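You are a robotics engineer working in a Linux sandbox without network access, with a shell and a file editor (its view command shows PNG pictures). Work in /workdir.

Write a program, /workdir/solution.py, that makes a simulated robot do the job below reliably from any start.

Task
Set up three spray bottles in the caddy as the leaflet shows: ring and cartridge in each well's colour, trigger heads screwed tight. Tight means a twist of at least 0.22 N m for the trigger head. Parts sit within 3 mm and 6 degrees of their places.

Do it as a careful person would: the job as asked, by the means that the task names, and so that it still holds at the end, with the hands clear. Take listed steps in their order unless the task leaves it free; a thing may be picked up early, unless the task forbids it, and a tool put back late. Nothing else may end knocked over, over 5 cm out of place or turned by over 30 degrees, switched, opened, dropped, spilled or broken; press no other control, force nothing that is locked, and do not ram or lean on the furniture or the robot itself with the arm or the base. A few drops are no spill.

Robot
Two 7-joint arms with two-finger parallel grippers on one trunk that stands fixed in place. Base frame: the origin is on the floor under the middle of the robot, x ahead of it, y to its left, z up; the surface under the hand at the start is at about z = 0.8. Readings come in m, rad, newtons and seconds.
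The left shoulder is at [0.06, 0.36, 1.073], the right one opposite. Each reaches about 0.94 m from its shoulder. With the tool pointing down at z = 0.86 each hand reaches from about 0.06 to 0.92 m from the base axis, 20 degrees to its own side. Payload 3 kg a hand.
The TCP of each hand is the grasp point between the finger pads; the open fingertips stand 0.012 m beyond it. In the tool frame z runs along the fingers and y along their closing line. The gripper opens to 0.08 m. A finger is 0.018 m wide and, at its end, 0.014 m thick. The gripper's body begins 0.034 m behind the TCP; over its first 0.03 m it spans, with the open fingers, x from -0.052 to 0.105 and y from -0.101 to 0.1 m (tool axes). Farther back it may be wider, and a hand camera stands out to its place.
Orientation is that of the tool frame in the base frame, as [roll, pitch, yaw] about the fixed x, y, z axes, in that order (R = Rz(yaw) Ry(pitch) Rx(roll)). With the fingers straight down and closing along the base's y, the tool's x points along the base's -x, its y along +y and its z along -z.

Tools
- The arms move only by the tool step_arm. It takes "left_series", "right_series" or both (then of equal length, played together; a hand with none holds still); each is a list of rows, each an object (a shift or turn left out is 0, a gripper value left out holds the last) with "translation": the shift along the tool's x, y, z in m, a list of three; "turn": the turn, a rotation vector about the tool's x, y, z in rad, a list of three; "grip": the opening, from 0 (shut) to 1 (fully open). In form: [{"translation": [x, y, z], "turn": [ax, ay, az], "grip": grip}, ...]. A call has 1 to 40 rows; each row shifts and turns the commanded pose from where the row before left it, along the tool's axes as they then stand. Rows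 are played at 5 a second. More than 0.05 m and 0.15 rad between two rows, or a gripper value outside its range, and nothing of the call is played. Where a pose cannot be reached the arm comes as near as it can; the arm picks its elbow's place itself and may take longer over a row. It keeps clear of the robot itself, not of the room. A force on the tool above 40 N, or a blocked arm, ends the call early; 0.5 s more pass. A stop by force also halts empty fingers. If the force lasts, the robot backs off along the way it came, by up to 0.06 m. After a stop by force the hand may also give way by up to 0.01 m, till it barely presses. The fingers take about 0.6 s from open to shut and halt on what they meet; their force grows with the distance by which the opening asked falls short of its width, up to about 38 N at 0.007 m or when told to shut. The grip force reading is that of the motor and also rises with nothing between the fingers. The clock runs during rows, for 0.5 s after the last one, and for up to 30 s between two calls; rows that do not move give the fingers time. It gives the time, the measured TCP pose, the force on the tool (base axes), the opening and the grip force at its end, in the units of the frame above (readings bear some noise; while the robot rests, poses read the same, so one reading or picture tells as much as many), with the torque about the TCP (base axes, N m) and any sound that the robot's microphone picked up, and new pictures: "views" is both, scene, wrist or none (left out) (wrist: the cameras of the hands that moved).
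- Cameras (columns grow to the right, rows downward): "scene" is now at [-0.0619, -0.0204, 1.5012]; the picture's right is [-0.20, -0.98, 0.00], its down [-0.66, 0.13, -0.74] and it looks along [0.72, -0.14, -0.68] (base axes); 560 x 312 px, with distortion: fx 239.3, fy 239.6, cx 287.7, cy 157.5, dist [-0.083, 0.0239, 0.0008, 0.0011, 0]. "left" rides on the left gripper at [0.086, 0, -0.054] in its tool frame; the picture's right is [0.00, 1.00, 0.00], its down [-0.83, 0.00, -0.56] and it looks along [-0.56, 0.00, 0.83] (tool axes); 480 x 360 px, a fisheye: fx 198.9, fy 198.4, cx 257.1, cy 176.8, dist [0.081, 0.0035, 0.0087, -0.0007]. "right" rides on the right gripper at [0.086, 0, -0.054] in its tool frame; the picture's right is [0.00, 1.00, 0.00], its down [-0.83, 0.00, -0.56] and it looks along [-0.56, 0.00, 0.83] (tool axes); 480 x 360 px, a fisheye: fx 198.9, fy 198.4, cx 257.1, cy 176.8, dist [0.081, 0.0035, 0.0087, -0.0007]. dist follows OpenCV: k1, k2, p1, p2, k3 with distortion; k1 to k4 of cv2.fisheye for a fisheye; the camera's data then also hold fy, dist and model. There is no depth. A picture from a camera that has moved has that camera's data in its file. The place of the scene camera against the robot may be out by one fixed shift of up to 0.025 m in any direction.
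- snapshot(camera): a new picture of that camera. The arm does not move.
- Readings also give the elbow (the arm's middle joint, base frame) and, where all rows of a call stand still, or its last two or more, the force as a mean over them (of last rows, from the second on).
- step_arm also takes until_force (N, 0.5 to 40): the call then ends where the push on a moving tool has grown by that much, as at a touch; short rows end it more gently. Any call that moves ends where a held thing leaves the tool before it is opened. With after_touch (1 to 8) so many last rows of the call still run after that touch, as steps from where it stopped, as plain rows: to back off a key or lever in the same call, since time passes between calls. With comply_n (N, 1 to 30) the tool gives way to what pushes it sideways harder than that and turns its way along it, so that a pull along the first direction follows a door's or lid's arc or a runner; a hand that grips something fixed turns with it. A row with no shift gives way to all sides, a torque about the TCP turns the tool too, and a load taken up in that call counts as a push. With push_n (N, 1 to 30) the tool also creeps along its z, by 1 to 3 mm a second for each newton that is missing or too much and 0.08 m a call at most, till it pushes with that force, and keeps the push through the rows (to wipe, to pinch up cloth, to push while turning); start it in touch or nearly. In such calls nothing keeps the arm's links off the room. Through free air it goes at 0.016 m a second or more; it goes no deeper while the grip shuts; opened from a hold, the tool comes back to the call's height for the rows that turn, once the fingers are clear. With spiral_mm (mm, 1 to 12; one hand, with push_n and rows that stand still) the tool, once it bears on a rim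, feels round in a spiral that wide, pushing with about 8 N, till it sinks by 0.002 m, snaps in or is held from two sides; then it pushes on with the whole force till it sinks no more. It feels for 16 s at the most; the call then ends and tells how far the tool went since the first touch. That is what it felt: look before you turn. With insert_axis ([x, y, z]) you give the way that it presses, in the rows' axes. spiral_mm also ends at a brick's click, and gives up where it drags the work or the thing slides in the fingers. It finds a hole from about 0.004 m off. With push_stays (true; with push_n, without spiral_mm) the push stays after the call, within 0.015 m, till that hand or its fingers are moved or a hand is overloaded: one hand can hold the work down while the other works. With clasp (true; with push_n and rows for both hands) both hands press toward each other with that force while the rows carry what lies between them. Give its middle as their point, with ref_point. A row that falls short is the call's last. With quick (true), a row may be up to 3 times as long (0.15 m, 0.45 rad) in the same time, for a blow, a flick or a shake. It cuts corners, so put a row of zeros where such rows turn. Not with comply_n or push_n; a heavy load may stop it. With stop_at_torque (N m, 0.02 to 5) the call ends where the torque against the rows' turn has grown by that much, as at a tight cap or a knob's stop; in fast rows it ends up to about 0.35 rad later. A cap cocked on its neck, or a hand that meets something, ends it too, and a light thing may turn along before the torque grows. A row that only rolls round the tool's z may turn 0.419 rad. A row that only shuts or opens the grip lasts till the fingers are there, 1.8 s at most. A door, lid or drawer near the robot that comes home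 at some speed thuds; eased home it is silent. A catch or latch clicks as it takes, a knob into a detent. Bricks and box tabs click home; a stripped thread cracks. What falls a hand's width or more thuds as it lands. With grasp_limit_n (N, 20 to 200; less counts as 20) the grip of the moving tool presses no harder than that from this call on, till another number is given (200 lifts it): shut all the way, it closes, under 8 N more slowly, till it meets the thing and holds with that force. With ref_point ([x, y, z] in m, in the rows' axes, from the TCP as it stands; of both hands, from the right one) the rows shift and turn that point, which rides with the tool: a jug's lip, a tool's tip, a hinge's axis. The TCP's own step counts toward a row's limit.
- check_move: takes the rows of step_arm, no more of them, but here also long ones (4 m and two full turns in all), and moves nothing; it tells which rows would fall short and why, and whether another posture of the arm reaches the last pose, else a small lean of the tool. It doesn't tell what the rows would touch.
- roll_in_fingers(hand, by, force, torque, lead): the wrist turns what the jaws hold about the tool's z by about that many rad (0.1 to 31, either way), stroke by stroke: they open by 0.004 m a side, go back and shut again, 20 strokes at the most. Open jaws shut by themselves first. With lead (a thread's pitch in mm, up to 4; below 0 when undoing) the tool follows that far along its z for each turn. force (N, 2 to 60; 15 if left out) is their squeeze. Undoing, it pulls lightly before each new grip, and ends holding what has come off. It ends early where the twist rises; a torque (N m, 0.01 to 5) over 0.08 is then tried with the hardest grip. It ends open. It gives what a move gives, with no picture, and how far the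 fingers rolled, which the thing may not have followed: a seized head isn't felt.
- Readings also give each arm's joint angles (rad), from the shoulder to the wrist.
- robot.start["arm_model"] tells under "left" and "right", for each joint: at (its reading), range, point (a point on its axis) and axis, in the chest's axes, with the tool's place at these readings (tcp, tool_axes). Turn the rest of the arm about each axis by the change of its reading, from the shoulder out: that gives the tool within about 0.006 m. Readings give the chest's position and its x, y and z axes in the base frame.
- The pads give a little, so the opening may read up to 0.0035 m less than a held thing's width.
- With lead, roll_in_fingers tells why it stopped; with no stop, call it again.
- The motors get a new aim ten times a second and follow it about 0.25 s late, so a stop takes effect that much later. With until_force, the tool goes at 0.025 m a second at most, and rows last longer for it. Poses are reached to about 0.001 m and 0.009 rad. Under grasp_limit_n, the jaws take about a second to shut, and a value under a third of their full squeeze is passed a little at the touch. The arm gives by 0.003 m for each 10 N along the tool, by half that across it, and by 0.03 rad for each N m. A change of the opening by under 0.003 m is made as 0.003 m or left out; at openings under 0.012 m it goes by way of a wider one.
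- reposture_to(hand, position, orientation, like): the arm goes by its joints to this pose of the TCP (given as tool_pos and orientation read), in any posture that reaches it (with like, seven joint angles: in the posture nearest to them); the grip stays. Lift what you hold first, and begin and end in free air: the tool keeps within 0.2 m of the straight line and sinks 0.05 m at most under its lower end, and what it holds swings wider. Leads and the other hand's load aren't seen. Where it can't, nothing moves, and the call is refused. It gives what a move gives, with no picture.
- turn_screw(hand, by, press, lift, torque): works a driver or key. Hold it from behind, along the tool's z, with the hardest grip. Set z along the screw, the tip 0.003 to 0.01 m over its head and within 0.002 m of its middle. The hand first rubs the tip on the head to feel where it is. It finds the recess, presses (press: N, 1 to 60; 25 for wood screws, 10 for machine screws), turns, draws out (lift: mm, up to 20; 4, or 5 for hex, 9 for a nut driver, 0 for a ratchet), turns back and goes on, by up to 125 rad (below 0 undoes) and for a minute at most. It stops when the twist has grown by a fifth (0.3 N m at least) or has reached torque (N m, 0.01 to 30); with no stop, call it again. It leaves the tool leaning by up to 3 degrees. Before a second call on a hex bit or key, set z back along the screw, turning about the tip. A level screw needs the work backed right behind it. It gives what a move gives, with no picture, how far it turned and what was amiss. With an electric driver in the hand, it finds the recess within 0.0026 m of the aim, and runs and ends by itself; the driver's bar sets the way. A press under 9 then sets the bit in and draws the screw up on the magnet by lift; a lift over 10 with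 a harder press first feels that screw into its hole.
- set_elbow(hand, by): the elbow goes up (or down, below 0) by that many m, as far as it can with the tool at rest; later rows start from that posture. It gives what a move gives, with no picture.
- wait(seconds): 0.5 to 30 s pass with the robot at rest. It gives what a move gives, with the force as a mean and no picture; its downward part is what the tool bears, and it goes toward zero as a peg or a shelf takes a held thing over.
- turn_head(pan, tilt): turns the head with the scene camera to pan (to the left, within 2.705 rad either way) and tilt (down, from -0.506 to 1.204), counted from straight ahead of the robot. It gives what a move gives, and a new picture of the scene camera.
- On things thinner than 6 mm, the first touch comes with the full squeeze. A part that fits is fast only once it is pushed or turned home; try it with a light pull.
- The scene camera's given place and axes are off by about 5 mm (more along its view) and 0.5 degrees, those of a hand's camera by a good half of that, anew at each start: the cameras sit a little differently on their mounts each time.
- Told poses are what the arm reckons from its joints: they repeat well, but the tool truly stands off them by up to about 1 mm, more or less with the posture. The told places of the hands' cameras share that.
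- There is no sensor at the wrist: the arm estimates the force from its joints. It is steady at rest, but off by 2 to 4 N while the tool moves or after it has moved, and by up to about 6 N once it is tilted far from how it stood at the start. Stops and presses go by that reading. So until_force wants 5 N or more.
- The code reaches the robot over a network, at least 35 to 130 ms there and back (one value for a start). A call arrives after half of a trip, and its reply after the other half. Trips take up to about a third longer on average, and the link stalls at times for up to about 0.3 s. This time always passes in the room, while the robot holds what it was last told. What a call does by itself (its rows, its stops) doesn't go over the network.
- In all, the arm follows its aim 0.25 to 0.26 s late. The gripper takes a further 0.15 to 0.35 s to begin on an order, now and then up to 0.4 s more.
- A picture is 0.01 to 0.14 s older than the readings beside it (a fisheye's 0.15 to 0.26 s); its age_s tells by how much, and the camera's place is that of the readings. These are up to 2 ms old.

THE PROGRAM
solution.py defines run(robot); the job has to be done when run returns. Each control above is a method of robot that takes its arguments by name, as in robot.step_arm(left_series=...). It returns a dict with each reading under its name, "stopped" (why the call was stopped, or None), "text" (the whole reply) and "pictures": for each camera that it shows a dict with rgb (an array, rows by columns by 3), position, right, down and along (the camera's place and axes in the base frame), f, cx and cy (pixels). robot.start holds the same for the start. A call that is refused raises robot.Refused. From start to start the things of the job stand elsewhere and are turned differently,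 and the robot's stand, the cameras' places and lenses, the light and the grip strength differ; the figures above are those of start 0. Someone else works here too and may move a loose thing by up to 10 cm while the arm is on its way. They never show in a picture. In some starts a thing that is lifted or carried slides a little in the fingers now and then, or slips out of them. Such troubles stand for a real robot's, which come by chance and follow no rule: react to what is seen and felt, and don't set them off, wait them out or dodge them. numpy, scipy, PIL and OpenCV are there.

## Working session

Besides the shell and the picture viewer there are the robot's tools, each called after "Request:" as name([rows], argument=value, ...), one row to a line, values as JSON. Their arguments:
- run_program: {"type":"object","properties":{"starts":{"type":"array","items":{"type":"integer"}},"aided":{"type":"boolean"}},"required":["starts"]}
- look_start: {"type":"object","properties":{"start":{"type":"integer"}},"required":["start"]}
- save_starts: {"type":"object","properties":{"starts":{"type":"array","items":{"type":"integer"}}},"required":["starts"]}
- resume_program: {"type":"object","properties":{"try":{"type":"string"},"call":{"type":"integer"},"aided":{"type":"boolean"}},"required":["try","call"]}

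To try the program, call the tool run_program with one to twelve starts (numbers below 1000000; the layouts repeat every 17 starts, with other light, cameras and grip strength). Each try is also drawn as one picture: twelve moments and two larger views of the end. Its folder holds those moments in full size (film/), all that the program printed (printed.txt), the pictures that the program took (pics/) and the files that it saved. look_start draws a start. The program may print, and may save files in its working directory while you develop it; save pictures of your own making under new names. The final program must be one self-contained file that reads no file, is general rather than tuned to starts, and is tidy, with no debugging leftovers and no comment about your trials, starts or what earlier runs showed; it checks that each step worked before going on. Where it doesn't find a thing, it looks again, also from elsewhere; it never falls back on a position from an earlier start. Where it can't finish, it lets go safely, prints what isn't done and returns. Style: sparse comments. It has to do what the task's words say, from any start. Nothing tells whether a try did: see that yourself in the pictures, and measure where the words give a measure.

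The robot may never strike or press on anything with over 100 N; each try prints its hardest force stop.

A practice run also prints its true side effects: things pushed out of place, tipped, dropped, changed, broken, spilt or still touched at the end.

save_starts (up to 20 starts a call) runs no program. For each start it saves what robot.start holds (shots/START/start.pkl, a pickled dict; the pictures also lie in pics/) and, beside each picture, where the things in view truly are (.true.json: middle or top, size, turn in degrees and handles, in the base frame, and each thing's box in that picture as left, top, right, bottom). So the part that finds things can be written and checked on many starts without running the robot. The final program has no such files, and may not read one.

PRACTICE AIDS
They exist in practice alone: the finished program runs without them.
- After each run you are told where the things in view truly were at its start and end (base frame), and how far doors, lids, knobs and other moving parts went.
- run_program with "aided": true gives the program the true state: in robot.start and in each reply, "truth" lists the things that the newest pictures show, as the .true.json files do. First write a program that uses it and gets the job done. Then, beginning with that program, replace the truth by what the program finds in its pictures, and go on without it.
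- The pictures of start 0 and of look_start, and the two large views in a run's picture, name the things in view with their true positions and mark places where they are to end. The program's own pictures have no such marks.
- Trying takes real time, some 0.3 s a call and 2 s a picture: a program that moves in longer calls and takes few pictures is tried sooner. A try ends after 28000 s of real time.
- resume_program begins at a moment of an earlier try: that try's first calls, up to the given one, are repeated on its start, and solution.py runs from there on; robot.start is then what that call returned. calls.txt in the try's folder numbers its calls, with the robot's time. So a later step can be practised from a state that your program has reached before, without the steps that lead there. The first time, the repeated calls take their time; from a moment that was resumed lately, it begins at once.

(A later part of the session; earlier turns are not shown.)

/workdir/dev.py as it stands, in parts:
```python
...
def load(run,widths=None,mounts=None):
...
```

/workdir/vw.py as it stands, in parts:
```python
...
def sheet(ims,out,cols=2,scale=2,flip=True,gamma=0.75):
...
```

```bash
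cd /workdir; cat src/a_geom.py; cat src/b_vision.py
```

```text
"""Sets up three spray bottles in the caddy: bottles, rings, cartridges, then trigger heads."""
import itertools

import cv2
import numpy as np
from scipy.spatial import ConvexHull, cKDTree
from scipy.spatial.transform import Rotation

MM = 0.001
DEG = np.pi / 180
X, Y, Z = np.eye(3)
COUNTER = 0.800
MAT = COUNTER + 12 * MM
COLOURS = ("red", "green", "blue")
CHANNEL = {"red": 0, "green": 1, "blue": 2, "white": 3, "dark": 4}


# ---------------------------------------------------------------- poses

def pose(p=(0, 0, 0), R=np.eye(3)):
    T = np.eye(4)
    T[:3, :3], T[:3, 3] = R, p
    return T


def turn(axis, angle):
    return pose(R=Rotation.from_rotvec(np.asarray(axis) * angle).as_matrix())


def twist(d):
    return pose(d[:3], Rotation.from_rotvec(d[3:]).as_matrix())


def inv(T):
    return np.linalg.inv(T)


def carry(T, points):
    return points @ T[..., :3, :3].swapaxes(-1, -2) + (T[:3, 3] if T.ndim == 2 else T[:, None, :3, 3])


def unit(v):
    return v / np.maximum(np.linalg.norm(v, axis=-1, keepdims=True), 1e-12)


def rotvec(R):
    return Rotation.from_matrix(R).as_rotvec()


def heading(v):
    return np.arctan2(v[..., 1], v[..., 0])


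def wrap(angle, period=2 * np.pi):
    return (angle + period / 2) % period - period / 2


def lean(T):
    return np.arccos(np.clip(T[..., 2, 2], -1, 1))


DOWN = turn(Y, np.pi)


# ---------------------------------------------------------------- shapes (given in mm)

def lathe(*profile, sides=24):
    a = np.arange(sides) * 2 * np.pi / sides
    return np.vstack([np.c_[r * np.cos(a), r * np.sin(a), np.full(sides, z)] for r, z in profile])


def block(x, y, z):
    return np.array(list(itertools.product(x, y, z)), float)


def slab(half, *outline):
    return np.array([(x, y, z) for x, z in outline for y in (-half, half)], float)


def rounded(half_x, half_y, r, z):
    a = (np.arange(16) - np.arange(16) // 4) * np.pi / 6
    corner = np.repeat([(1, 1), (-1, 1), (-1, -1), (1, -1)], 4, axis=0) * (half_x - r, half_y - r)
    return np.c_[corner + r * np.c_[np.cos(a), np.sin(a)], np.full(16, z)]


def square(half, x, y, z):
    return np.array([(x + a * half, y + b * half, z) for a, b in ((1, 1), (-1, 1), (-1, -1), (1, -1))])


def along(a, b, step):
    n = max(1, int(round(np.linalg.norm(b - a) / step)))
    return a + (b - a) * ((np.arange(n) + 0.5) / n)[:, None]


class Piece:
    """A convex solid of one tone. Holes are outlines on its top face, darker than the face."""

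    def __init__(self, points, tone, holes=(), creases=False, clear=False):
        self.hull = ConvexHull(points * MM)
        self.corners = self.hull.points[self.hull.vertices]
        self.planes = np.unique(np.round(self.hull.equations, 7), axis=0)
        self.centre = self.corners.mean(0)
        self.radius = np.linalg.norm(self.corners - self.centre, axis=1).max()
        self.tone, self.holes, self.creases, self.clear = tone, holes, creases, clear

    def edges(self, step):
        """Rows of point, tangent, the two face normals, the way out of the tone, crease flag."""
        hull = self.hull
        for i, near in enumerate(hull.neighbors):
            for k, j in enumerate(near):
                n1, n2 = hull.equations[i, :3], hull.equations[j, :3]
                if i < j and n1 @ n2 < 0.9999:
                    a, b = hull.points[np.delete(hull.simplices[i], k)]
                    for p in along(a, b, step):
                        yield np.r_[p, unit(b - a), n1, n2, unit(n1 + n2), self.creases and n1 @ n2 < 0.6]
        for hole in self.holes:
            for a, b in zip(hole * MM, np.roll(hole, -1, 0) * MM):
                for p in along(a, b, step):
                    yield np.r_[p, unit(b - a), Z, -Z, np.cross(Z, unit(b - a)), 2]

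    def skin(self, step):
        points = []
        for a, b, c in self.hull.points[self.hull.simplices]:
            n = int(max(np.linalg.norm(u - v) for u, v in ((a, b), (b, c), (c, a))) / step * 1.5) + 1
            i, j = np.triu_indices(n + 1)
            points.append(a + np.outer(i, b - a) / n + np.outer(j - i, c - a) / n)
        points = np.vstack([self.corners] + points)
        return points[np.unique(np.floor(points / step), axis=0, return_index=True)[1]]

    def depth(self, points):
        return -(points @ self.planes[:, :3].T + self.planes[:, 3]).max(-1)

    def hides(self, eye, points, near=1.2 * MM):
        """Whether the lines from the points to the eye pass through the solid."""
        height = points @ self.planes[:, :3].T + self.planes[:, 3]
        slope = unit(eye - points) @ self.planes[:, :3].T
        with np.errstate(divide="ignore", invalid="ignore"):
            t = -(height + 0.1 * MM) / slope
        enter = np.where(slope < 0, t, -np.inf).max(1)
        leave = np.where(slope >= 0, t, np.inf).min(1)
        return (leave > enter) & (leave > near) & (enter < np.linalg.norm(eye - points, axis=1))


class Shape:
    def __init__(self, pieces, step):
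        self.pieces = pieces
        rows = []
        for piece in pieces:
            own = np.array([np.r_[row, CHANNEL.get(piece.tone, -1)] for row in piece.edges(step * MM)])
            for other in pieces:
                if other is not piece and other.tone == piece.tone:
                    own = own[other.depth(own[:, :3]) < -0.3 * MM]
            rows.append(own)
        rows = np.vstack(rows)
        self.point, self.tangent, self.face1, self.face2, self.out = rows[:, :15].reshape(-1, 5, 3).swapaxes(0, 1)
        self.mark, self.channel = rows[:, 15].astype(int), rows[:, 16].astype(int)
        self.corners = np.vstack([piece.corners for piece in pieces])
        self.centre = (self.corners.min(0) + self.corners.max(0)) / 2
        self.radius = np.linalg.norm(self.corners - self.centre, axis=1).max()
        self.skin = np.vstack([piece.skin(max(4, min(step, 8)) * MM) for piece in pieces if piece.radius < 0.3])

    def hides(self, eye, points):
        hidden = np.zeros(len(points), bool)
        ray = unit(eye - points)
        for piece in self.pieces:
            close = np.linalg.norm(np.cross(piece.centre - points, ray), axis=1) < piece.radius
            if close.any() and not piece.clear:
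                hidden[close] |= piece.hides(eye, points[close])
        return hidden

    def outline(self, eye):
        """The edge samples seen from the eye, and which of them border the tone."""
        first, second = (np.sum((eye - self.point) * face, 1) > 0 for face in (self.face1, self.face2))
        rim = np.where(self.mark == 2, first, first != second)
        seen = np.flatnonzero(rim | (first & second & (self.mark == 1)))
        seen = seen[~self.hides(eye, self.point[seen])]
        return seen, rim[seen]


def ring_shape(colour):
    return Shape([Piece(lathe((22, 0), (22, 10), (15, 13)), colour, holes=[lathe((14.2, 13))])], 4)


def cartridge_shape(colour):
    return Shape([Piece(lathe((10.8, 0), (10.8, 44.5)), colour),
                  Piece(lathe((13.5, 44.5), (13.5, 49)), "white")], 3)


def post_pieces(foot):
    return [Piece(lathe((7.7, 0), (7.7, 103), sides=16) + foot, "grey"),
            Piece(lathe((14, 103), (14, 114.5), sides=16) + foot, "grey", creases=True,
                  holes=[lathe((3.9, 114.5), sides=12) + foot])]


POSTS = [np.array([115, y, 114.5]) for y in (-120, 0, 120)]
WELLS = [np.array([0, y, 40.8]) for y in (100, 0, -100)]
SHAPES = {
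    "bottle": Shape([
        Piece(np.vstack([rounded(25, 25, 7, 0), rounded(25, 25, 7, 86)]), "glass", creases=True, clear=True),
        Piece(lathe((13.5, 87), (13.5, 116)), "white", holes=[lathe((11.5, 116))], clear=True)], 4),
    "head": Shape([
        Piece(lathe((2.25, 0), (2.25, 95), sides=12), "white"),
        Piece(lathe((18, 95), (18, 116)), "white"),
        Piece(lathe((11.5, 116), (11.5, 133)), "white"),
        Piece(slab(11, (-22, 136), (-12, 133), (41, 133), (41, 153), (20, 156), (-12, 156), (-22, 146)), "white"),
        Piece(block((41, 54), (-7, 7), (138, 152)), "grey"),
        Piece(slab(6, (26, 133), (36, 133), (50, 105), (44, 103)), "grey")], 4),
    "caddy": Shape([Piece(block((-36, 36), (-145, 145), (0, 40.8)), "white", creases=True,
                          holes=[square(26, *well) for well in WELLS])], 7),
    "board": Shape([Piece(block((-158.4, 158.4), (-389.4, 389.4), (-0.5, 0)), "dark")]
                   + [piece for post in POSTS for piece in post_pieces(post * (1, 1, 0))], 14),
    "leaflet": Shape([Piece(slab(208, (-96, 2), (51, 2), (55, 267)), "grey", creases=True),
                      Piece(block((-96, 98), (-208, 208), (0, 2)), "grey")], 12),
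}
for _colour in COLOURS:
    SHAPES[_colour + " ring"] = ring_shape(_colour)
    SHAPES[_colour + " cartridge"] = cartridge_shape(_colour)


class Body:
    def __init__(self, name, T):
        self.name, self.T, self.shape = name, T, SHAPES[name]
        self.kind = name.split()[-1]
        self.views, self.score = [], 0.0

    @property
    def centre(self):
        return carry(self.T, self.shape.centre)

    @property
    def skin(self):
        return carry(self.T, self.shape.skin)

    def at(self, T):
        return Body(self.name, T)

    def hides(self, eye, points):
        back = inv(self.T)
        return self.shape.hides(carry(back, eye), carry(back, points))


# ---------------------------------------------------------------- pictures

def hand_pieces(opening):
    pieces = [Piece(block((-22, 22), (-104, 104), (-110, -33)), "grey")]
    gap = opening / MM / 2
    for side in (-1, 1):
        tip = block((-10.5, 10.5), (gap - 0.5, gap + 15), (-6, 14))
        root = block((-14, 14), (gap + 6, gap + 30), (-36, -20))
        pieces.append(Piece(np.vstack([tip, root]) * (1, side, 1), "grey"))
    return pieces


class View:
    """A picture of a hand's fisheye; `mount` is that camera's correction, shared by its views."""

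    def __init__(self, picture, tool, opening, mount):
        axes = Rotation.from_matrix(np.c_[picture["right"], picture["down"], picture["along"]]).as_matrix()
        self.told, self.tool, self.mount = pose(picture["position"], axes), tool, mount
        self.focus = np.array([picture["f"], picture["fy"]])
        self.middle = np.array([picture["cx"], picture["cy"]])
        self.dist = np.r_[np.asarray(picture["dist"])[::-1], 1]
        rgb = np.asarray(picture["rgb"], np.float32)
        self.valid = self.free_pixels(rgb.shape, opening)
        self.develop(rgb)

    def free_pixels(self, size, opening):
        v, u = np.mgrid[1.5:size[0]:4, 1.5:size[1]:4]
        flat = (np.c_[u.ravel(), v.ravel()] - self.middle) / self.focus
        table = np.linspace(0, 1.4, 100)
        angle = np.interp(np.linalg.norm(flat, axis=1), table * np.polyval(self.dist, table ** 2), table)
        in_tool = inv(self.tool) @ self.told
        far = carry(in_tool, np.c_[unit(flat) * np.sin(angle)[:, None], np.cos(angle)])
        free = angle < 62 * DEG
        for piece in hand_pieces(opening):
            free &= ~piece.hides(in_tool[:3, 3], far)
        free = cv2.resize(free.reshape(u.shape).astype(np.float32), size[1::-1])
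        free[:3], free[-3:], free[:, :3], free[:, -3:] = 0, 0, 0, 0
        return (free > 0.9).astype(np.float32)

    def develop(self, rgb):
        pixels = rgb[self.valid > 0]
        grey = pixels[np.ptp(pixels, axis=1) < 0.25 * pixels.max(1)]
        rgb = rgb / grey.mean(0)
        rgb /= np.percentile(rgb.mean(2)[self.valid > 0], 92)
        self.rgb = cv2.GaussianBlur(rgb, (0, 0), 0.6).astype(np.float32)
        low, middle, high = np.moveaxis(np.sort(self.rgb, 2), 2, 0)
        hues = np.clip(2.5 * (self.rgb - middle[..., None]) / (high[..., None] + 0.15) - 0.15, 0, 1)
        self.tones = np.dstack([hues, np.minimum(low, 1.3), 1 - np.minimum(high, 1.0)])
        steps = np.linalg.norm(self.rgb[:, 1:] - self.rgb[:, :-1], axis=2)
        self.grain = np.percentile(steps[self.valid[:, 1:] > 0], 35)

    @property
    def T(self):
        return self.told @ twist(self.mount)

    def project(self, points):
        T = self.T
        q = (points - T[:3, 3]) @ T[:3, :3]
        r = np.hypot(q[..., 0], q[..., 1]) + 1e-9
        angle = np.minimum(np.arctan2(r, q[..., 2]), 1.5)
        return q[..., :2] * (angle * np.polyval(self.dist, angle ** 2) / r)[..., None] * self.focus + self.middle


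def sample(image, uv, how=cv2.INTER_LINEAR):
    return cv2.remap(image, uv.astype(np.float32), None, how)


class Edges:
    """Where a body's edges should lie in a view, and where the picture has them."""

    def __init__(self, body, view, reach, others=()):
        shape, eye = body.shape, view.T[:3, 3]
        seen, rim = shape.outline(carry(inv(body.T), eye))
        self.total = len(seen)
        points = carry(body.T, shape.point[seen])
        uv = view.project(points)
        keep = sample(view.valid, uv[:, None])[:, 0] > 0.99 if len(seen) else np.zeros(0, bool)
        for other in others:
            if keep.any() and np.linalg.norm(np.cross(other.centre - eye, unit(body.centre - eye))) < (
                    other.shape.radius + shape.radius):
                keep[keep] = ~other.hides(eye, points[keep])
        self.count = keep.sum()
        if self.count < 6:
            self.count = 0
            return
        seen, rim, uv, self.points = seen[keep], rim[keep], uv[keep], points[keep]
        slope = (view.project(self.points[:, None] + 1e-5 * np.eye(3)) - uv[:, None]) / 1e-5
        run, out = (np.einsum("ni,nij->nj", v[seen] @ body.T[:3, :3].T, slope) for v in (shape.tangent, shape.out))
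        self.length = np.linalg.norm(run, axis=1) / np.linalg.norm(slope, axis=(1, 2)) * np.sqrt(2)
        run = unit(run)
        normal = run[:, ::-1] * (1, -1)
        normal *= np.where(np.sum(normal * out, 1) < 0, -1, 1)[:, None]
        self.slope = np.einsum("nij,nj->ni", slope, normal)
        self.uv, self.normal = uv, normal
        self.trace(view, run, np.where(rim, shape.channel[seen], -1), reach)

    def trace(self, view, run, channel, reach):
        steps = np.arange(-np.ceil(reach) - 1.5, np.ceil(reach) + 1.6, 0.5)
        line = self.uv[:, None] + steps[:, None] * self.normal[:, None]
        rgb = sum(sample(view.rgb, line + s * run[:, None], cv2.INTER_CUBIC) for s in (-1, 0, 1)) / 3
        strength = np.linalg.norm(rgb[:, 2:] - rgb[:, :-2], axis=2)
        tones = np.dstack([sample(view.tones[..., :4], line), sample(view.tones[..., 4], line)])
        tone = tones[np.arange(self.count), :, channel]
        falls = (tone[:, :-2] > tone[:, 2:]) | (channel < 0)[:, None]
        rows, steps = np.arange(self.count), steps[2:-2]
        inner = strength[:, 1:-1]
        peak = (inner >= strength[:, :-2]) & (inner > strength[:, 2:])
        merit = peak * np.where(falls[:, 1:-1], 1, np.where(channel < 3, 0.05, 0.2)[:, None])
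        merit = merit * np.sqrt(inner) * np.exp(-0.7 * (steps / reach) ** 2)
        best = merit.argmax(1)
        a, b, c = (strength[rows, best + k] for k in range(3))
        self.miss = steps[best] + 0.25 * (a - c) / np.minimum(a - 2 * b + c, -1e-6)
        self.trust = (merit[rows, best] > 0) * b ** 2 / (b ** 2 + (2.5 * view.grain) ** 2) * np.minimum(self.length, 1)
        self.trust *= np.where(falls[rows, best + 1], 1, np.where(channel < 3, 0.05, 0.5))


def support(body, views, others=()):
    """The share of the body's visible edges that the pictures bear out."""
    found = expected = 0.0
    for view in views:
        edges = Edges(body, view, 3, others)
        if edges.count:
            weight = 1 / np.linalg.norm(body.centre - view.T[:3, 3]) ** 2
            found += weight * np.sum(edges.trust * np.exp(-(edges.miss / 0.9) ** 2))
            expected += weight * np.minimum(edges.length, 1).sum()
    return found / expected if expected else 0.0


FLAT = np.array([20 * MM, 20 * MM, 0.1 * MM, 0.05 * DEG, 0.05 * DEG, 20 * DEG])
FREE = np.array([20 * MM, 20 * MM, 10 * MM, 15 * DEG, 15 * DEG, 20 * DEG])
MOUNT = np.array([2.5 * MM, 2.5 * MM, 3 * MM, 0.3 * DEG, 0.3 * DEG, 0.3 * DEG])
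COARSE, FINE = (6, 5, 4, 3, 2, 2, 1.5), (3, 2, 2, 1.5)


def fit(bodies, views, slack, reaches=COARSE, others=(), frame=None, mounts=()):
    """Moves the bodies, and the given camera mounts, till the edges match the pictures.

    The slack tells how far a body may shift and turn, about the frame's origin and axes.
    """
    size = 6 * (len(bodies) + len(mounts))
    spread = np.r_[np.broadcast_to(slack, (len(bodies), 6)).ravel(), np.tile(MOUNT, len(mounts))]
    frames = [pose(body.centre) if frame is None else frame for body in bodies]
    begin = [body.T for body in bodies]
    state = np.r_[np.zeros(6 * len(bodies)), np.ravel(mounts)]
    for reach in reaches:
        blocks = []
        for (i, body), view in itertools.product(enumerate(bodies), views):
            edges = Edges(body, view, reach, [b for b in (*bodies, *others) if b is not body])
            if not edges.count:
                continue
            J = np.zeros((edges.count, size))
            pivots = [(i, frames[i] @ pose(state[6 * i:6 * i + 3]), 1)]
            pivots += [(len(bodies) + k, view.T, -1) for k, mount in enumerate(mounts) if mount is view.mount]
            for k, F, sign in pivots:
                lever = np.cross(edges.points - F[:3, 3], edges.slope)
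                J[:, 6 * k:6 * k + 6] = sign * np.c_[edges.slope @ F[:3, :3], lever @ F[:3, :3]]
            blocks.append((J, edges.miss, edges.trust))
        if not blocks:
            return
        J, miss, trust = (np.concatenate(part) for part in zip(*blocks))
        step = np.zeros(size)
        for scale in (reach, reach / 2, reach / 3):
            weight = trust / (1 + ((miss - J @ step) / scale) ** 2) ** 2 / (0.25 * reach + 0.4) ** 2
            step = np.linalg.solve((J.T * weight) @ J + np.diag(spread ** -2),
                                   J.T @ (weight * miss) - state / spread ** 2)
        state += step
        for i, body in enumerate(bodies):
            body.T = frames[i] @ twist(state[6 * i:6 * i + 6]) @ inv(frames[i]) @ begin[i]
        for mount, value in zip(mounts, state[6 * len(bodies):].reshape(-1, 6)):
            mount[:] = value
```

```bash
cd /workdir; cat dev.py dims.py; cat ex/base0.py ex/kin0.py ex/hl.py ex/e13.py ex/e14.py; cat tr.py vw.py
```

```text
import pickle,glob,os,time,sys
import numpy as np, cv2
np.set_printoptions(suppress=True,linewidth=200,precision=4)
for f in sorted(glob.glob('/workdir/src/*.py')): exec(compile(open(f).read(),f,'exec'))
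from vw import sheet
def load(run,widths=None,mounts=None):
    if isinstance(run,int): run=os.path.basename((glob.glob(f'/workdir/runs/018_start{run}')+glob.glob(f'/workdir/runs/019_start{run}'))[0])
    S=pickle.load(open(f'/workdir/runs/{run}/shots.pkl','rb'))
    M=mounts or {'left':np.zeros(6),'right':np.zeros(6)}
    V=[]
    for i,s in enumerate(S):
        v=View(s,pose(*s['tool']),0.08 if widths is None else widths[i],M[s['hand']]); v.raw=s['rgb']; v.tag=s['tag']; v.truth=s['truth']; v.hand=s['hand']; V.append(v)
    th={(t['name'],tuple(t['centre'])):t for s in S for t in (s['truth'] or [])}
    return V,M,list(th.values())
def draw(v,bodies,k=3,crop=None,others=(),found=False,gamma=0.75):
    im=cv2.resize((255*np.clip(v.rgb/1.3,0,1)**gamma).astype(np.uint8),None,fx=k,fy=k,interpolation=cv2.INTER_CUBIC)
    for b in bodies:
        e=Edges(b,v,2,[o for o in list(bodies)+list(others) if o is not b])
        if not e.count: continue
        for p,n,m,t in zip(e.uv,e.normal,e.miss,e.trust):
            cv2.circle(im,tuple(np.round(((p+.5)*k-.5)*4).astype(int)),3,(255,255,0) if t*np.exp(-(m/.9)**2)>.4 else (255,0,255),-1,shift=2)
    if crop is not None:
        c,r=crop; c=v.project(np.array(c)); im=cv2.getRectSubPix(im,(int(2*r*k),int(2*r*k)),tuple(map(float,c*k)))
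    return im
from dev import *
import dev
def score(shape,items):
    a=b=0
    for body,V,oth in items:
        body.shape=shape
        for v in V:
            e=Edges(body,v,3,oth)
            if e.count:
                w=1/np.linalg.norm(body.centre-v.T[:3,3])**2
                a+=w*np.sum(e.trust*np.exp(-(e.miss/1.2)**2)); b+=w*np.minimum(e.length,1).sum()
    return a/b
def tune(make,x,items,refit,steps,rounds=2,names=None):
    x=np.array(x,float)
    for r in range(rounds):
        sh=make(*x)
        for it in items: it[0].shape=sh
        refit()
        for i in range(len(x)):
            if not steps[i]: continue
            ds=np.array([-2,-1,0,1,2])*steps[i]/(1+r*.5); s=[]
            for d in ds:
                y=x.copy(); y[i]+=d; s.append(score(make(*y),items))
            s=np.array(s); k=s.argmax()
            if 0<k<4: x[i]+=ds[k]+(ds[1]-ds[0])*.5*(s[k-1]-s[k+1])/(s[k-1]-2*s[k]+s[k+1])
            else: x[i]+=ds[k]
        print(np.round(x,2),round(score(make(*x),items),4),flush=True)
    sh=make(*x)
    for it in items: it[0].shape=sh
    return x
def truth_bodies(th):
    g=lambda n:[t for t in th if t['name']==n][0]
    return Body('caddy',pose(np.r_[g('bottle caddy')['centre'][:2],MAT])),Body('board',pose(np.r_[g('bottle caddy board')['centre'][:2],MAT]))
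def from_truth(t):
    n=t['name']; yaw=t['yaw']*DEG; tilt=t['tilt']*DEG
    name={'square bottle':'bottle','trigger head':'head'}.get(n) or n.split()[0]+' '+n.split()[-1]
    out=[]
    spins={'head':(-90,90),'bottle':(0,30,60) if tilt else (0,)}.get(name,(0,))
    for s in spins:
        R=turn(Z,yaw)@turn(Y,tilt)@turn(Z,s*DEG)
        out.append(Body(name,pose(t['centre'])@R@pose(-SHAPES[name].centre)))
    return out
def near(V,p,d): return [v for v in V if np.linalg.norm(v.T[:3,3]-p)<d]
import numpy as np, pickle, os, time
from scipy.spatial.transform import Rotation as Rot
def rv(v): return Rot.from_rotvec(v).as_matrix()
DOWN=np.diag([-1.,1,-1])
CAMP=np.array([0.086,0,-0.054])
class H:
    def __init__(s,robot):
        s.r=robot; s.last=robot.start; s.start=pickle.load(open("/workdir/shots/14/start.pkl","rb")) if "arm_model" not in robot.start else robot.start; s.shots=[]
    def pose(s,h):
        return np.array(s.last[h+'_tool_pos']),Rot.from_euler('xyz',s.last[h+'_orientation']).as_matrix()
    def rows(s,h,p,R,step=0.04,ang=0.13,grip=None):
        p0,R0=s.pose(h)
        w=Rot.from_matrix(R0.T@R).as_rotvec()
        n=int(max(1,np.ceil(np.linalg.norm(p-p0)/step),np.ceil(np.linalg.norm(w)/ang)))
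        out=[]
        for i in range(n):
            Ri=R0@rv(w*i/n)
            row=dict(translation=list(map(float,Ri.T@(p-p0)/n)),turn=list(map(float,w/n)))
            if grip is not None: row['grip']=grip
            out.append(row)
        return out
    def go(s,h,p,R,step=0.04,ang=0.13,grip=None,**k):
        rows=s.rows(h,np.array(p),R,step,ang,grip)
        for i in range(0,len(rows),40):
            s.last=s.r.step_arm(**{h+'_series':rows[i:i+40]},**k)
        q,Q=s.pose(h)
        print(h,'go',np.round(p,4),'err',np.round((q-p)*1000,1),np.round(Rot.from_matrix(Q@R.T).as_rotvec(),3),s.last['stopped'],'F',s.last[h+'_wrist_force'],'w',s.last[h+'_gripper_width'],'t',s.last['clock'])
        return s.last
    def snap(s,h,tag=''):
        r=s.r.snapshot(camera=h)
        p=r['pictures'][h]; p=dict(p); p['tool']=s.pose(h); p['tag']=tag; p['hand']=h; p['truth']=r.get('truth')
        s.shots.append(p); return p
    def look(s,h,target,d,az,el,tag=''):
        # camera at distance d from target; az: direction of the view in the plane; el: view's angle below the horizontal
        pitch=np.radians(el)-np.arctan2(0.828,0.56)
        R=rv([0,0,np.radians(az)])@rv([0,pitch,0])@DOWN
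        along=R@np.array([-0.56,0,0.828])
        p=np.array(target)-d*along-R@CAMP
        s.go(h,p,R); return s.snap(h,tag)
    def save(s): pickle.dump(s.shots,open('shots.pkl','wb'))
def skew_rot(axis,ang):
    K=np.array([[0,-axis[2],axis[1]],[axis[2],0,-axis[0]],[-axis[1],axis[0],0]])
    return np.eye(3)+np.sin(ang)[:,None,None]*K+(1-np.cos(ang))[:,None,None]*(K@K)
class Chain:
    def __init__(s,start,hand):
        m=start['arm_model'][hand]; o=np.array(start['chest position'])
        s.at=np.array(m['at']); s.lim=np.array(m['range']); s.pt=np.array(m['point'])+o
        s.ax=np.array(m['axis']); s.ax/=np.linalg.norm(s.ax,axis=1)[:,None]
        s.tcp=np.array(m['tcp'])+o; s.R0=Rot.from_matrix(np.array(m['tool_axes']).T).as_matrix()
        s.home=np.array([0,0,0,1.9,0,1.25,-0.78])
    def fk(s,q):
        n=len(q); R=np.tile(np.eye(3),(n,1,1)); t=np.zeros((n,3)); A=np.empty((n,7,3)); P=np.empty((n,7,3))
        for i in range(7):
            A[:,i]=R@s.ax[i]; P[:,i]=R@s.pt[i]+t
            R=R@skew_rot(s.ax[i],q[:,i]-s.at[i]); t=P[:,i]-R@s.pt[i]
        return R@s.tcp+t,R@s.R0,A,P
    def ik(s,p,R,q,iters=60,pull=0.1):
        q=q.copy(); W=np.array([1,.3,2,.3,.4,.3,.1])
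        for it in range(iters):
            c,C,A,P=s.fk(q)
            e=np.c_[p-c,0.2*Rot.from_matrix(R@C.transpose(0,2,1)).as_rotvec()]
            J=np.concatenate([np.cross(A,c[:,None]-P),0.2*A],2).transpose(0,2,1)
            g=W*(s.home-q)+4*(np.maximum(s.lim[:,0]+.4-q,0)-np.maximum(q-s.lim[:,1]+.4,0))
            g*=pull*(it<iters-8)
            dq=g+(J.transpose(0,2,1)@np.linalg.solve(J@J.transpose(0,2,1)+2e-4*np.eye(6),e[...,None]-J@g[...,None]))[...,0]
            q=np.clip(q+dq/np.maximum(1,abs(dq).max(1)/0.4)[:,None],s.lim[:,0]+.03,s.lim[:,1]-.03)
        return q,np.linalg.norm(e,axis=1)
    def best(s,p,R):
        seeds=np.array([[0,0,0,1.9,a,b,c] for a,b in ((0,1.25),(2,1.5),(-2,1.5)) for c in (-2.6,-.78,1.0)])
        q,e=s.ik(np.array(p)[None],R[None],seeds)
        marg=np.minimum(q-s.lim[:,0],s.lim[:,1]-q)
        cost=1e3*e+(np.array([1,.3,2,.3,.4,.3,.1])*(q-s.home)**2).sum(1)+30*(np.maximum(0,.4-marg)**2).sum(1)
        k=cost.argmin(); return q[k],e[k]
def rep(h,hand,p,R):
    if not hasattr(h,'ch'): h.ch={k:Chain(h.start,k) for k in ('left','right')}
    q,e=h.ch[hand].best(p,R); t0=h.last['clock']
    try:
        h.last=h.r.reposture_to(hand=hand,position=[float(x) for x in p],orientation=[float(x) for x in Rot.from_matrix(R).as_euler('xyz')],like=[float(x) for x in q])
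    except h.r.Refused as x:
        print('refused',x); return
    c,C=h.pose(hand); qq=np.array(h.last[hand+'_joint angles'])
    print(hand,'rep',np.round(p,3),'ik',round(e,4),'q',np.round(q,2),'dq',np.round(abs(qq-q).max(),3),'err',np.round((c-p)*1000,1),np.round(Rot.from_matrix(C@R.T).as_rotvec(),3),'fk',np.round((h.ch[hand].fk(qq[None])[0][0]-c)*1000,1),'dt',round(h.last['clock']-t0,1),h.last['stopped'])
np.set_printoptions(suppress=True,linewidth=200)
def Z(a): return rv([0,0,np.radians(a)])
def truth(h,name,near=None,cam='right'):
    t=h.snap(cam,name)['truth']
    t=[x for x in t if name in x['name']]
    if not t: print('no',name); return None
    if near is not None: t.sort(key=lambda x:np.linalg.norm(np.array(x['centre'])[:2]-np.array(near)[:2]))
    print('  truth',t[0]['name'],t[0]['centre'],t[0]['yaw'],t[0]['tilt'],t[0]['foot_top_z']); return t[0]
def say(h,hand,tag):
    L=h.last; extra=[l for l in L['text'].split('\n') if not l.startswith(('left_','right_','chest','head pan','clock','left joints','right joints','truth'))]
    print(tag,L[hand+'_tool_pos'],'F',L[hand+'_wrist_force'],'T',L[hand+'_torque'],'w',L[hand+'_gripper_width'],L[hand+'_grip_force'],'t',L['clock'],[e[:300] for e in extra])
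def grip(h,hand,w,**k):
    h.last=h.r.step_arm(**{hand+'_series':[dict(grip=w/0.08)]},**k); say(h,hand,'grip')
def shift(h,hand,d,step=0.01,**k):
    p,R=h.pose(hand); n=int(min(40,max(1,np.ceil(np.linalg.norm(d)/step))))
    h.last=h.r.step_arm(**{hand+'_series':[dict(translation=[float(x) for x in R.T@np.array(d)/n])]*n},**k); say(h,hand,'shift')
def still(h,hand,n=3,**k):
    h.last=h.r.step_arm(**{hand+'_series':[{}]*n},**k); say(h,hand,'still')
def hop(h,hand,p,R,n=2):
    if not hasattr(h,'ch'): h.ch={k:Chain(h.start,k) for k in ('left','right')}
    ch=h.ch[hand]; q,e=ch.best(p,R); q0=np.array(h.last[hand+'_joint angles']); t0=h.last['clock']
    for i in range(1,n+1):
        qi=q0+(q-q0)*i/n; c,C=[a[0] for a in ch.fk(qi[None])[:2]]
        if i==n: c,C=np.array(p),R
        h.last=h.r.reposture_to(hand=hand,position=[float(x) for x in c],orientation=[float(x) for x in Rot.from_matrix(C).as_euler('xyz')],like=[float(x) for x in qi])
        if 0: print('hop',np.round(qi,2),np.round(c,3),round(h.last['clock']-t0,1))
def run(robot):
    h=H(robot); r='right'; W=np.array([0.535,-0.079,0]); D=DELTA
    def rep():
        t=h.snap(r)['truth']; o=[]
        for n in ('trigger','square','bottle caddy'):
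            x=[a for a in t if n in a['name']]; x.sort(key=lambda x:np.linalg.norm(np.array(x['centre'])[:2]-W[:2]))
            o+=[x[0]['yaw'] if x else None]
            if n=='trigger': o+=[x[0]['foot_top_z'][0],x[0]['tilt']]
        return o
    def step(rows,**k):
        h.last=L=robot.step_arm(right_series=rows,**k)
        print('j7 %.3f'%L['right_joint angles'][6],L['right_tool_pos'],L['right_wrist_force'][2],L['right_torque'][2],L['right_gripper_width'],(L['stopped'] or '')[:60],[l for l in L['text'].split('\n') if 'sound' in l or 'heard' in l])
    j7=lambda:h.last['right_joint angles'][6]
    step([dict(turn=[0,0,np.radians(D)/5])]*5)
    shift(h,r,[0,0,-0.115],0.01); shift(h,r,[0,0,-0.03],0.003,until_force=8); print(rep())
    total=0
    for s in range(12):
        if j7()>1.8:
            z=h.pose(r)[0][2]
            step([dict(grip=.5)]+[{}]*2+[dict(translation=[0,0,(z-1.008)/2])]*2+[{}]+[dict(turn=[0,0,-np.pi/8])]*8+[{}]+[dict(translation=[0,0,(1.008-.971)/3])]*3+[{}]+[dict(grip=0)]); print(rep())
        a=j7(); fast=total<5.5
        n=int(min(40,np.ceil((1.95-a)/(.2 if fast else .07))));d=min((1.95-a)/n,.2 if fast else .07)
        step([dict(turn=[0,0,d])]*n,push_n=10,stop_at_torque=.3); total+=j7()-a; print('total',round(np.degrees(total)),rep())
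        if h.last['right_torque'][2]>.25: break
    for k in range(3):
        step([dict(turn=[0,0,.03])]+[{}]*2,push_n=10); print(rep())
    step([dict(grip=.5)]+[{}]*2); print(rep())
def run(robot):
    h=H(robot); h.ch={k:Chain(h.start,k) for k in ('left','right')}
    B=np.array([t for t in robot.start['truth'] if t['name']=='bottle caddy'][0]['centre'])*[1,1,0]+[.035,0,0]
    def view(hand,p,yaw,tag):
        for lean in (0,10,20,30):
            sh=np.array([0.06,0.36 if hand=='left' else -0.36,0]); d=(p-sh)*[1,1,0]; d/=np.linalg.norm(d)
            R=rv(np.cross(d,[0,0,1])*np.radians(lean))@Z(yaw)@DOWN
            q,e=h.ch[hand].best(p,R)
            if e<1e-3: break
        q0=np.array(h.last[hand+'_joint angles']); n=int(np.ceil(abs(q-q0).max()/2.2))
        hop(h,hand,p,R,n)
        h.last=robot.wait(seconds=0.5)
        if tag: h.snap(hand,tag)
    view('left',np.array([0.3,0.45,1.25]),0,None)
    view('right',np.array([0.58,-0.18,1.22]),0,'over')
    for x,y,yaw in ((0.02,0,180),(0,-.22,90),(-.05,0,0),(-.03,-.30,0),(0,-.12,-90)):
        view('right',B+[x,y,1.06],yaw,'R')
    view('right',np.array([0.3,-0.45,1.25]),0,None)
    for x,y,z,yaw in ((-.02,.2,1.10,90),(-.06,.28,1.12,0),(-.02,.2,1.10,-90),(-.08,.06,1.06,-20)):
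        view('left',B+[x,y,z],yaw,'L')
    h.save()
import json,glob
def things(s):
    th={}
    for c in ['scene','right','left']:
        for t in json.load(open(f'shots/{s}/pics/000_{c}.true.json'))['things']:
            th[(t['name'],tuple(t['centre']))]=t
    return [th[k] for k in sorted(th)]
if __name__=='__main__':
  for s in range(17):
    th=things(s)
    b=[t for t in th if t['name']=='bottle caddy board'][0]
    c=[t for t in th if t['name']=='bottle caddy'][0]
    l=([t for t in th if 'leaflet' in t['name']] or [dict(centre=[0,0],yaw=0)])[0]
    print('---',s, 'board',b['centre'],b['yaw'],'caddy',c['centre'],c['yaw'],'leaf',l['centre'][:2],l['yaw'])
    o=''
    for t in th:
        if 'caddy' in t['name']: continue
        n=t['name'].replace('refill cartridge','C').replace('code ring','R').replace('square bottle','B').replace('trigger head','H').replace('blue ','b').replace('green ','g').replace('red ','r')
        o+=f" {n}({round((t['centre'][0]-b['centre'][0])*1000)},{round((t['centre'][1]-b['centre'][1])*1000)}"+(f" y{t.get('yaw',0):.0f}" if n=='H' or t.get('tilt') else '')+(f" t{t.get('tilt')} z{t['centre'][2]}" if t.get('tilt') not in (0,101) else '')+')'
    print(o)
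import sys,cv2,numpy as np
def sheet(ims,out,cols=2,scale=2,flip=True,gamma=0.75):
    L=[]
    for im in ims:
        if isinstance(im,str): im=cv2.imread(im)[:,:,::-1]
        im=np.ascontiguousarray(im)
        if flip: im=im[::-1,::-1]
        im=cv2.resize(im,None,fx=scale,fy=scale,interpolation=cv2.INTER_CUBIC) if scale!=1 else im
        L.append((255*(im/255.)**gamma).astype(np.uint8))
    h=max(i.shape[0] for i in L); w=max(i.shape[1] for i in L)
    rows=(len(L)+cols-1)//cols
    W=np.zeros((rows*h,cols*w,3),np.uint8)
    for k,im in enumerate(L): W[k//cols*h:k//cols*h+im.shape[0],k%cols*w:k%cols*w+im.shape[1]]=im
    cv2.imwrite(out,W[:,:,::-1])
```

```bash
cd /workdir; cat t3.py t4.py; cat /tmp/h.txt | head -80; python tr.py
```

```text
from dims import *
V,M,th=load('004_start14'); c,b=truth_bodies(th)
fit([c,b],V,FLAT,COARSE,mounts=list(M.values()))
B=[]
for t in th[:12]:
    L=from_truth(t); U=near(V[:25],t['centre'],.25)
    for x in L: fit([x],U,FREE if t['tilt'] else FLAT,others=[c,b]); x.score=support(x,U,[c,b]); x.views=U
    x=max(L,key=lambda x:x.score); B.append(x); print(x.name,len(U),round(x.score,2),np.round((x.centre-t['centre'])*1000,1),round(lean(x.T)/DEG))
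ims=[]
for k,idx in ((10,(17,18,19,20,21,22)),(6,(7,8,9,10)),(3,(23,24))):
    for i in idx:
        x=B[k] if k!=6 else min((B[0],B[6]),key=lambda x:np.linalg.norm(x.centre-V[i].T[:3,3]))
        r=np.linalg.norm(x.centre-V[i].T[:3,3]); rad=(16 if k==10 else 13)/r
        ims.append(draw(V[i],[x],230/rad,(x.centre+(x.T[:3,2]*.03 if k==10 else 0),rad)))
sheet(ims,'v/a.png',4,1,gamma=1)
from dims import *
which=sys.argv[1]
items={'head':[],'bottle':[],'ring':[],'cartridge':[]}
for run in ('004_start14',9,0,13):
    V,M,th=load(run); c,b=truth_bodies(th); V=V[:25]
    fit([c,b],V,FLAT,COARSE,mounts=list(M.values()))
    for t in th:
        if not any(k in t['name'] for k in ('square bottle','trigger head','code ring','cartridge')): continue
        if t['tilt'] not in (0,101) or t['centre'][2]<.8175 or t['centre'][2]==.824: continue
        L=from_truth(t)
        if L[0].kind not in which: continue
        U=near(V,t['centre'],.25 if run=='004_start14' else .36)
        if len(U)<3: continue
        for x in L: fit([x],U,FREE if t['tilt'] else FLAT,others=[c,b]); x.score=support(x,U,[c,b])
        x=max(L,key=lambda x:x.score); items[x.kind].append((x,U,[]))
def refit(k,sl):
    def f():
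        for x,U,o in items[k]: fit([x],U,sl,FINE)
    return f
if 'head' in which:
    mk=lambda rt,rc,c0,c1,rn,h,x0,za,zb,x1,zt,xf,zf1,zf0,x2,zs,x3,xn,hn,n0,n1,ht,t0,t1,tx,tz,tw:Shape([Piece(lathe((rt,0),(rt,c0),sides=12),"white"),Piece(lathe((rc,c0),(rc,c1)),"white"),Piece(lathe((rn,c1),(rn,zs+1)),"white"),
        Piece(slab(h,(x0,za),(x0,zb),(x1,zt),(xf,zf1),(xf,zf0),(x2,zs),(x3,zs)),"white"),Piece(block((xf,xn),(-hn,hn),(n0,n1)),"grey"),Piece(slab(ht,(t0,zf0),(t1,zf0),(tx+tw*.42,tz+tw*.27),(tx-tw*.42,tz-tw*.27)),"grey")],4)
    x=tune(mk,[2.25,18,95,116,11.5,11,-23,140,145,-11,156,41,152,137,10,132,-12,51,6,139,151,6,27,35,47,105,4],items['head'],refit('head',FREE),[.2,.4,.7,.7,.5,.6,1,1.5,1.5,2,.7,1,.8,1,3,1,2,1,.7,.8,.8,1,1.2,1.2,1,1.2,1],3)
    for b,U,o in items['head']: print(np.round(b.T[2,:3],3),round(b.T[2,3],4),round(support(b,U),2))
else:
    mk=lambda h,r,bv,H,rn,rt,ri,zt,rd:Shape([Piece(np.vstack([rounded(h-bv,h-bv,r-bv,0),rounded(h,h,r,bv),rounded(h,h,r,H-bv),rounded(h-bv,h-bv,r-bv,H)]),"glass",clear=True),Piece(lathe((rd,H),(rd,H+.5)),"white"),
        Piece(lathe((rn,H),(rn,104)),"white"),Piece(lathe((rt,104),(rt,zt)),"white",holes=[lathe((ri,zt))])],4)
    tune(mk,[24.5,7,2,86,12.7,13.5,11.5,116,18],items['bottle'],refit('bottle',FLAT),[.4,1,.5,1,.4,.3,.3,.6,.5],3)
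    rs=[i for i in items['ring']]
    for col in COLOURS:
        mk=lambda r,z0,z1,r2,z2,ri:Shape([Piece(lathe((r,z0),(r,z1),(r2,z2)),col,holes=[lathe((ri,z2))])],4)
        items['x']=[i for i in rs if col in i[0].name]; tune(mk,[22,0,10,17,13,14.2],items['x'],refit('x',FLAT),[.4,1,1,1.5,.7,.4],2)
    for col in COLOURS:
        mk=lambda r,z0,z1,r2,z2,ri:Shape([Piece(lathe((r,z0),(r,z1)),col),Piece(lathe((r2,z1),(r2,z2)),"white",holes=[lathe((ri,z2),sides=12)])],3)
        items['x']=[i for i in items['cartridge'] if col in i[0].name]; tune(mk,[10.8,0,44.5,13.5,49,3.5],items['x'],refit('x',FLAT),[.3,1,.8,.3,.6,.4],2)
[  1.85  18.01  94.56 114.6   11.53  10.49 -23.87 139.78 144.44 -10.72 154.6   39.   153.6  137.2   10.21 131.72 -12.96  50.82   6.56 140.6  152.13   6.17  25.88  36.2   47.05 105.85   4.26] 0.7175
[  1.9   17.86  94.58 113.67  11.49  10.39 -23.69 140.25 145.23 -10.17 153.67  37.67 154.67 137.66  14.21 131.91 -12.59  50.56   6.3  141.67 152.7    5.77  25.    36.13  47.03 106.52   4.44] 0.7653
[  1.9   17.89  94.56 112.97  11.45  10.37 -23.73 140.03 145.39  -9.95 153.23  37.43 154.89 137.75  11.21 131.93 -12.94  50.72   6.42 142.07 153.08   4.77  24.72  36.21  46.98 106.92   4.68] 0.796
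[ 0.024  0.981 -0.193] 0.851 0.73
[ 0.063  0.982 -0.176] 0.8507 0.71
[-0.019  0.979 -0.201] 0.8533 0.78
--- 0 board [0.72, -0.13, 0.863] -90.0 caddy [0.685, -0.13, 0.833] -90.0 leaf [0.709, 0.513] -77.0
 bR(126,-251) bC(62,-238) gR(28,-377) gC(-156,40) rR(-82,-395 y-102 t31 z0.816) rC(42,-189) B(-12,348) B(62,162) B(108,302) H(-137,-140 y68) H(99,-56 y145) H(152,223 y-99)
--- 1 board [0.67, -0.23, 0.863] -90.0 caddy [0.635, -0.23, 0.833] -90.0 leaf [0.698, 0.424] -90.0
 bR(-165,-367 y84 t32 z0.817) bC(-105,-365) gR(81,-207) gC(-131,-210) rR(108,-338) rC(144,-154) B(-135,119) B(-109,365) B(-9,413 y97 t19 z0.865) H(-152,-109 y39) H(38,262 y84) H(92,-33 y-127)
--- 2 board [0.67, -0.18, 0.863] -90.0 caddy [0.635, -0.18, 0.833] -90.0 leaf [0.631, 0.463] -81.0
 bR(-148,-84) bC(16,-360) gR(159,-279) gC(-157,-302) rR(-150,0) rC(35,-69) B(-5,227) B(-1,370) B(141,213) H(-68,-394 y42) H(116,-165 y-149) H(153,-35 y-118)
--- 3 board [0.67, -0.23, 0.863] -90.0 caddy [0.635, -0.23, 0.833] -90.0 leaf [0.652, 0.441] -92.0
 bR(170,-15 y36 t24 z0.815) bC(-38,-318) gR(-89,-259) gC(65,-129) rR(-59,-398 y-6 t27 z0.815) rC(115,-386) B(-12,294) B(68,356) B(137,87) H(-161,107 y72) H(102,236 y50) H(145,-192 y9 t111 z0.836)
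--- 4 board [0.72, -0.18, 0.863] -90.0 caddy [0.685, -0.18, 0.833] -90.0 leaf [0.731, 0.484] -88.0
 bR(56,-166) bC(-44,-371) gR(20,-371) gC(124,-263) rR(-155,-189) rC(-127,-332) B(-121,185) B(-5,231) B(155,189) H(-114,-14 y100) H(-4,371 y80 t104 z0.834) H(157,5 y-179 t100 z0.835)
--- 5 board [0.67, -0.23, 0.863] -90.0 caddy [0.635, -0.23, 0.833] -90.0 leaf [0.675, 0.423] -94.0
 bR(-166,-266 y-62 t30 z0.816) bC(-10,-336) gR(-150,-390 y118 t27 z0.815) gC(-120,-13) measuring jug(305,380) rR(103,-59) rC(12,-389) B(-129,326) B(11,327) B(95,273) H(-135,-154 y66) H(-108,105 y-136) H(76,28 y-141)
--- 6 board [0.57, -0.23, 0.863] -90.0 caddy [0.535, -0.23, 0.833] -90.0 leaf [0.594, 0.411] -88.0
 bR(74,-27) bC(145,-161) btrigger(358,253 tNone z1.032) gR(-89,-396 y-13 t29 z0.816) gC(-150,-368) rR(17,-386) rC(143,-227) B(15,328) B(107,166) B(107,252) H(-150,-64 y29) H(39,77 y66) H(162,-84 y-52 t112 z0.838)
--- 7 board [0.62, -0.28, 0.863] -90.0 caddy [0.585, -0.28, 0.833] -90.0 leaf [0.629, 0.345] -89.0
 bR(154,-273) bC(103,-202) gR(-6,-377) gC(98,-418 y-171 t86 z0.812) measuring jug(305,380) rR(-166,-39 y11 t30 z0.816) rC(-135,-310) B(-86,359) B(32,339) B(143,68) H(-146,44 y70) H(82,-34 y-82) H(160,-133 y-100)
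--- 8 board [0.62, -0.13, 0.863] -90.0 caddy [0.585, -0.13, 0.833] -90.0 leaf [0.59, 0.543] -90.0
 bR(-131,-161) bC(40,-418 y-178 t86 z0.812) gR(-113,-359) gC(-2,-337) rR(-120,-50) rC(154,-226) spray head(351,202) B(-105,366) B(93,332) B(101,230) H(-142,157 y41) H(-107,74 y-124) H(74,155 y-101)
--- 9 board [0.62, -0.08, 0.863] -90.0 caddy [0.585, -0.08, 0.833] -90.0 leaf [0.606, 0.555] -99.0
 bR(-142,60) bC(130,-86) gR(118,-313) gC(-106,-372) nail brush(280,-210) rR(-170,-119 y32 t24 z0.815) rC(-95,-299) B(-105,363) B(101,81) B(151,244) H(-148,-12 y-161 t106 z0.837) H(51,-411 y-82 t89 z0.82) H(123,-190 y5 t115 z0.847)
--- 10 board [0.67, -0.18, 0.863] -90.0 caddy [0.635, -0.18, 0.833] -90.0 leaf [0.658, 0.472] -96.0
 bR(144,-311) bC(68,-114) gR(14,-380) gC(71,-422 y-5 t87 z0.812) rR(-31,-264) rC(-151,-355) B(-149,307) B(-40,377) B(97,76) H(-142,114 y59) H(101,-216 y170) H(107,238 y0 t99 z0.833)
--- 11 board [0.72, -0.23, 0.863] -90.0 caddy [0.685, -0.23, 0.833] -90.0 leaf [0.67, 0.428] -82.0
 bR(62,-367) bC(154,-325) gR(-109,-388) gC(186,-56 y-88 t86 z0.812) rR(169,-142 y143 t25 z0.815) rC(-149,-47) B(-137,40) B(-14,366) B(-10,245) H(-150,-138 y54) H(51,-6 y67) H(94,299 y-115)
--- 12 board [0.62, -0.23, 0.863] -90.0 caddy [0.585, -0.23, 0.833] -90.0 leaf [0.643, 0.425] -90.0
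 bR(-47,-281) bnozzle(358,253 tNone z1.068) bC(129,-225) gR(-119,-343) gC(139,-363) rR(42,-385) rC(121,-53) B(-87,373) B(27,361) B(116,300) H(-151,101 y60 t96 z0.832) H(-140,-141 y72) H(151,49 y-42 t118 z0.844)
--- 13 board [0.57, -0.18, 0.863] -90.0 caddy [0.535, -0.18, 0.833] -90.0 leaf [0.526, 0.471] -83.0
 bR(-91,-379) bC(4,-381) gR(-139,-278) gC(133,-370) rR(-112,-123) rC(-13,-243) B(-157,174) B(-137,317) B(-38,234) H(78,-113 y-175 t100 z0.836) H(84,206 y51) H(98,70 y140)
--- 14 board [0.57, -0.18, 0.863] -90.0 caddy [0.535, -0.18, 0.833] -90.0 leaf [0.572, 0.481] -88.0
 bR(56,-361) bC(120,-288) gR(-134,-45) gC(71,-54) rR(-44,-278) rC(-151,-152) B(-154,62) B(-118,451 y-179 t90 z0.825) B(-92,269) H(39,67 y84) H(41,260 y161) H(154,-96 y-13)
--- 15 board [0.67, -0.23, 0.863] -90.0 caddy [0.635, -0.23, 0.833] -90.0 leaf [0, 0] 0
 bR(140,-303) bnozzle(358,253 tNone z1.068) bC(47,-94) btrigger(358,253 tNone z1.032) gR(28,-249) gC(-13,-306) rR(66,-342) rC(-111,-69) B(-140,77) B(-125,321) B(36,328) H(66,-155 y-110) H(147,-23 y34 t109 z0.833) H(149,-123 y-97)
--- 16 board [0.62, -0.13, 0.863] -90.0 caddy [0.585, -0.13, 0.833] -90.0 leaf [0.604, 0.539] -93.0
 bR(133,-376) bC(-155,-143) gR(114,-283) gC(-138,-86) measuring jug(305,380) rR(-169,-250 y-73 t25 z0.815) rC(40,39) B(-129,306) B(-125,138) B(94,276) H(-29,255 y-28) H(0,-241 y166) H(63,-86 y-110)
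```

View /workdir/start0/pics/000_scene.png

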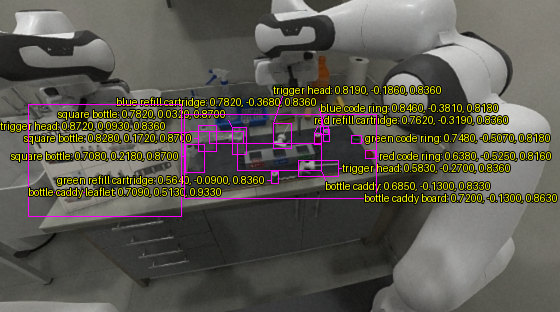

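```bash
cd /workdir; python - <<'E'
from dims import *
V,M,th=load(1)
sheet([v.raw for v in V],'v/a.png',4,1)
E
```

```text
(no output)
```

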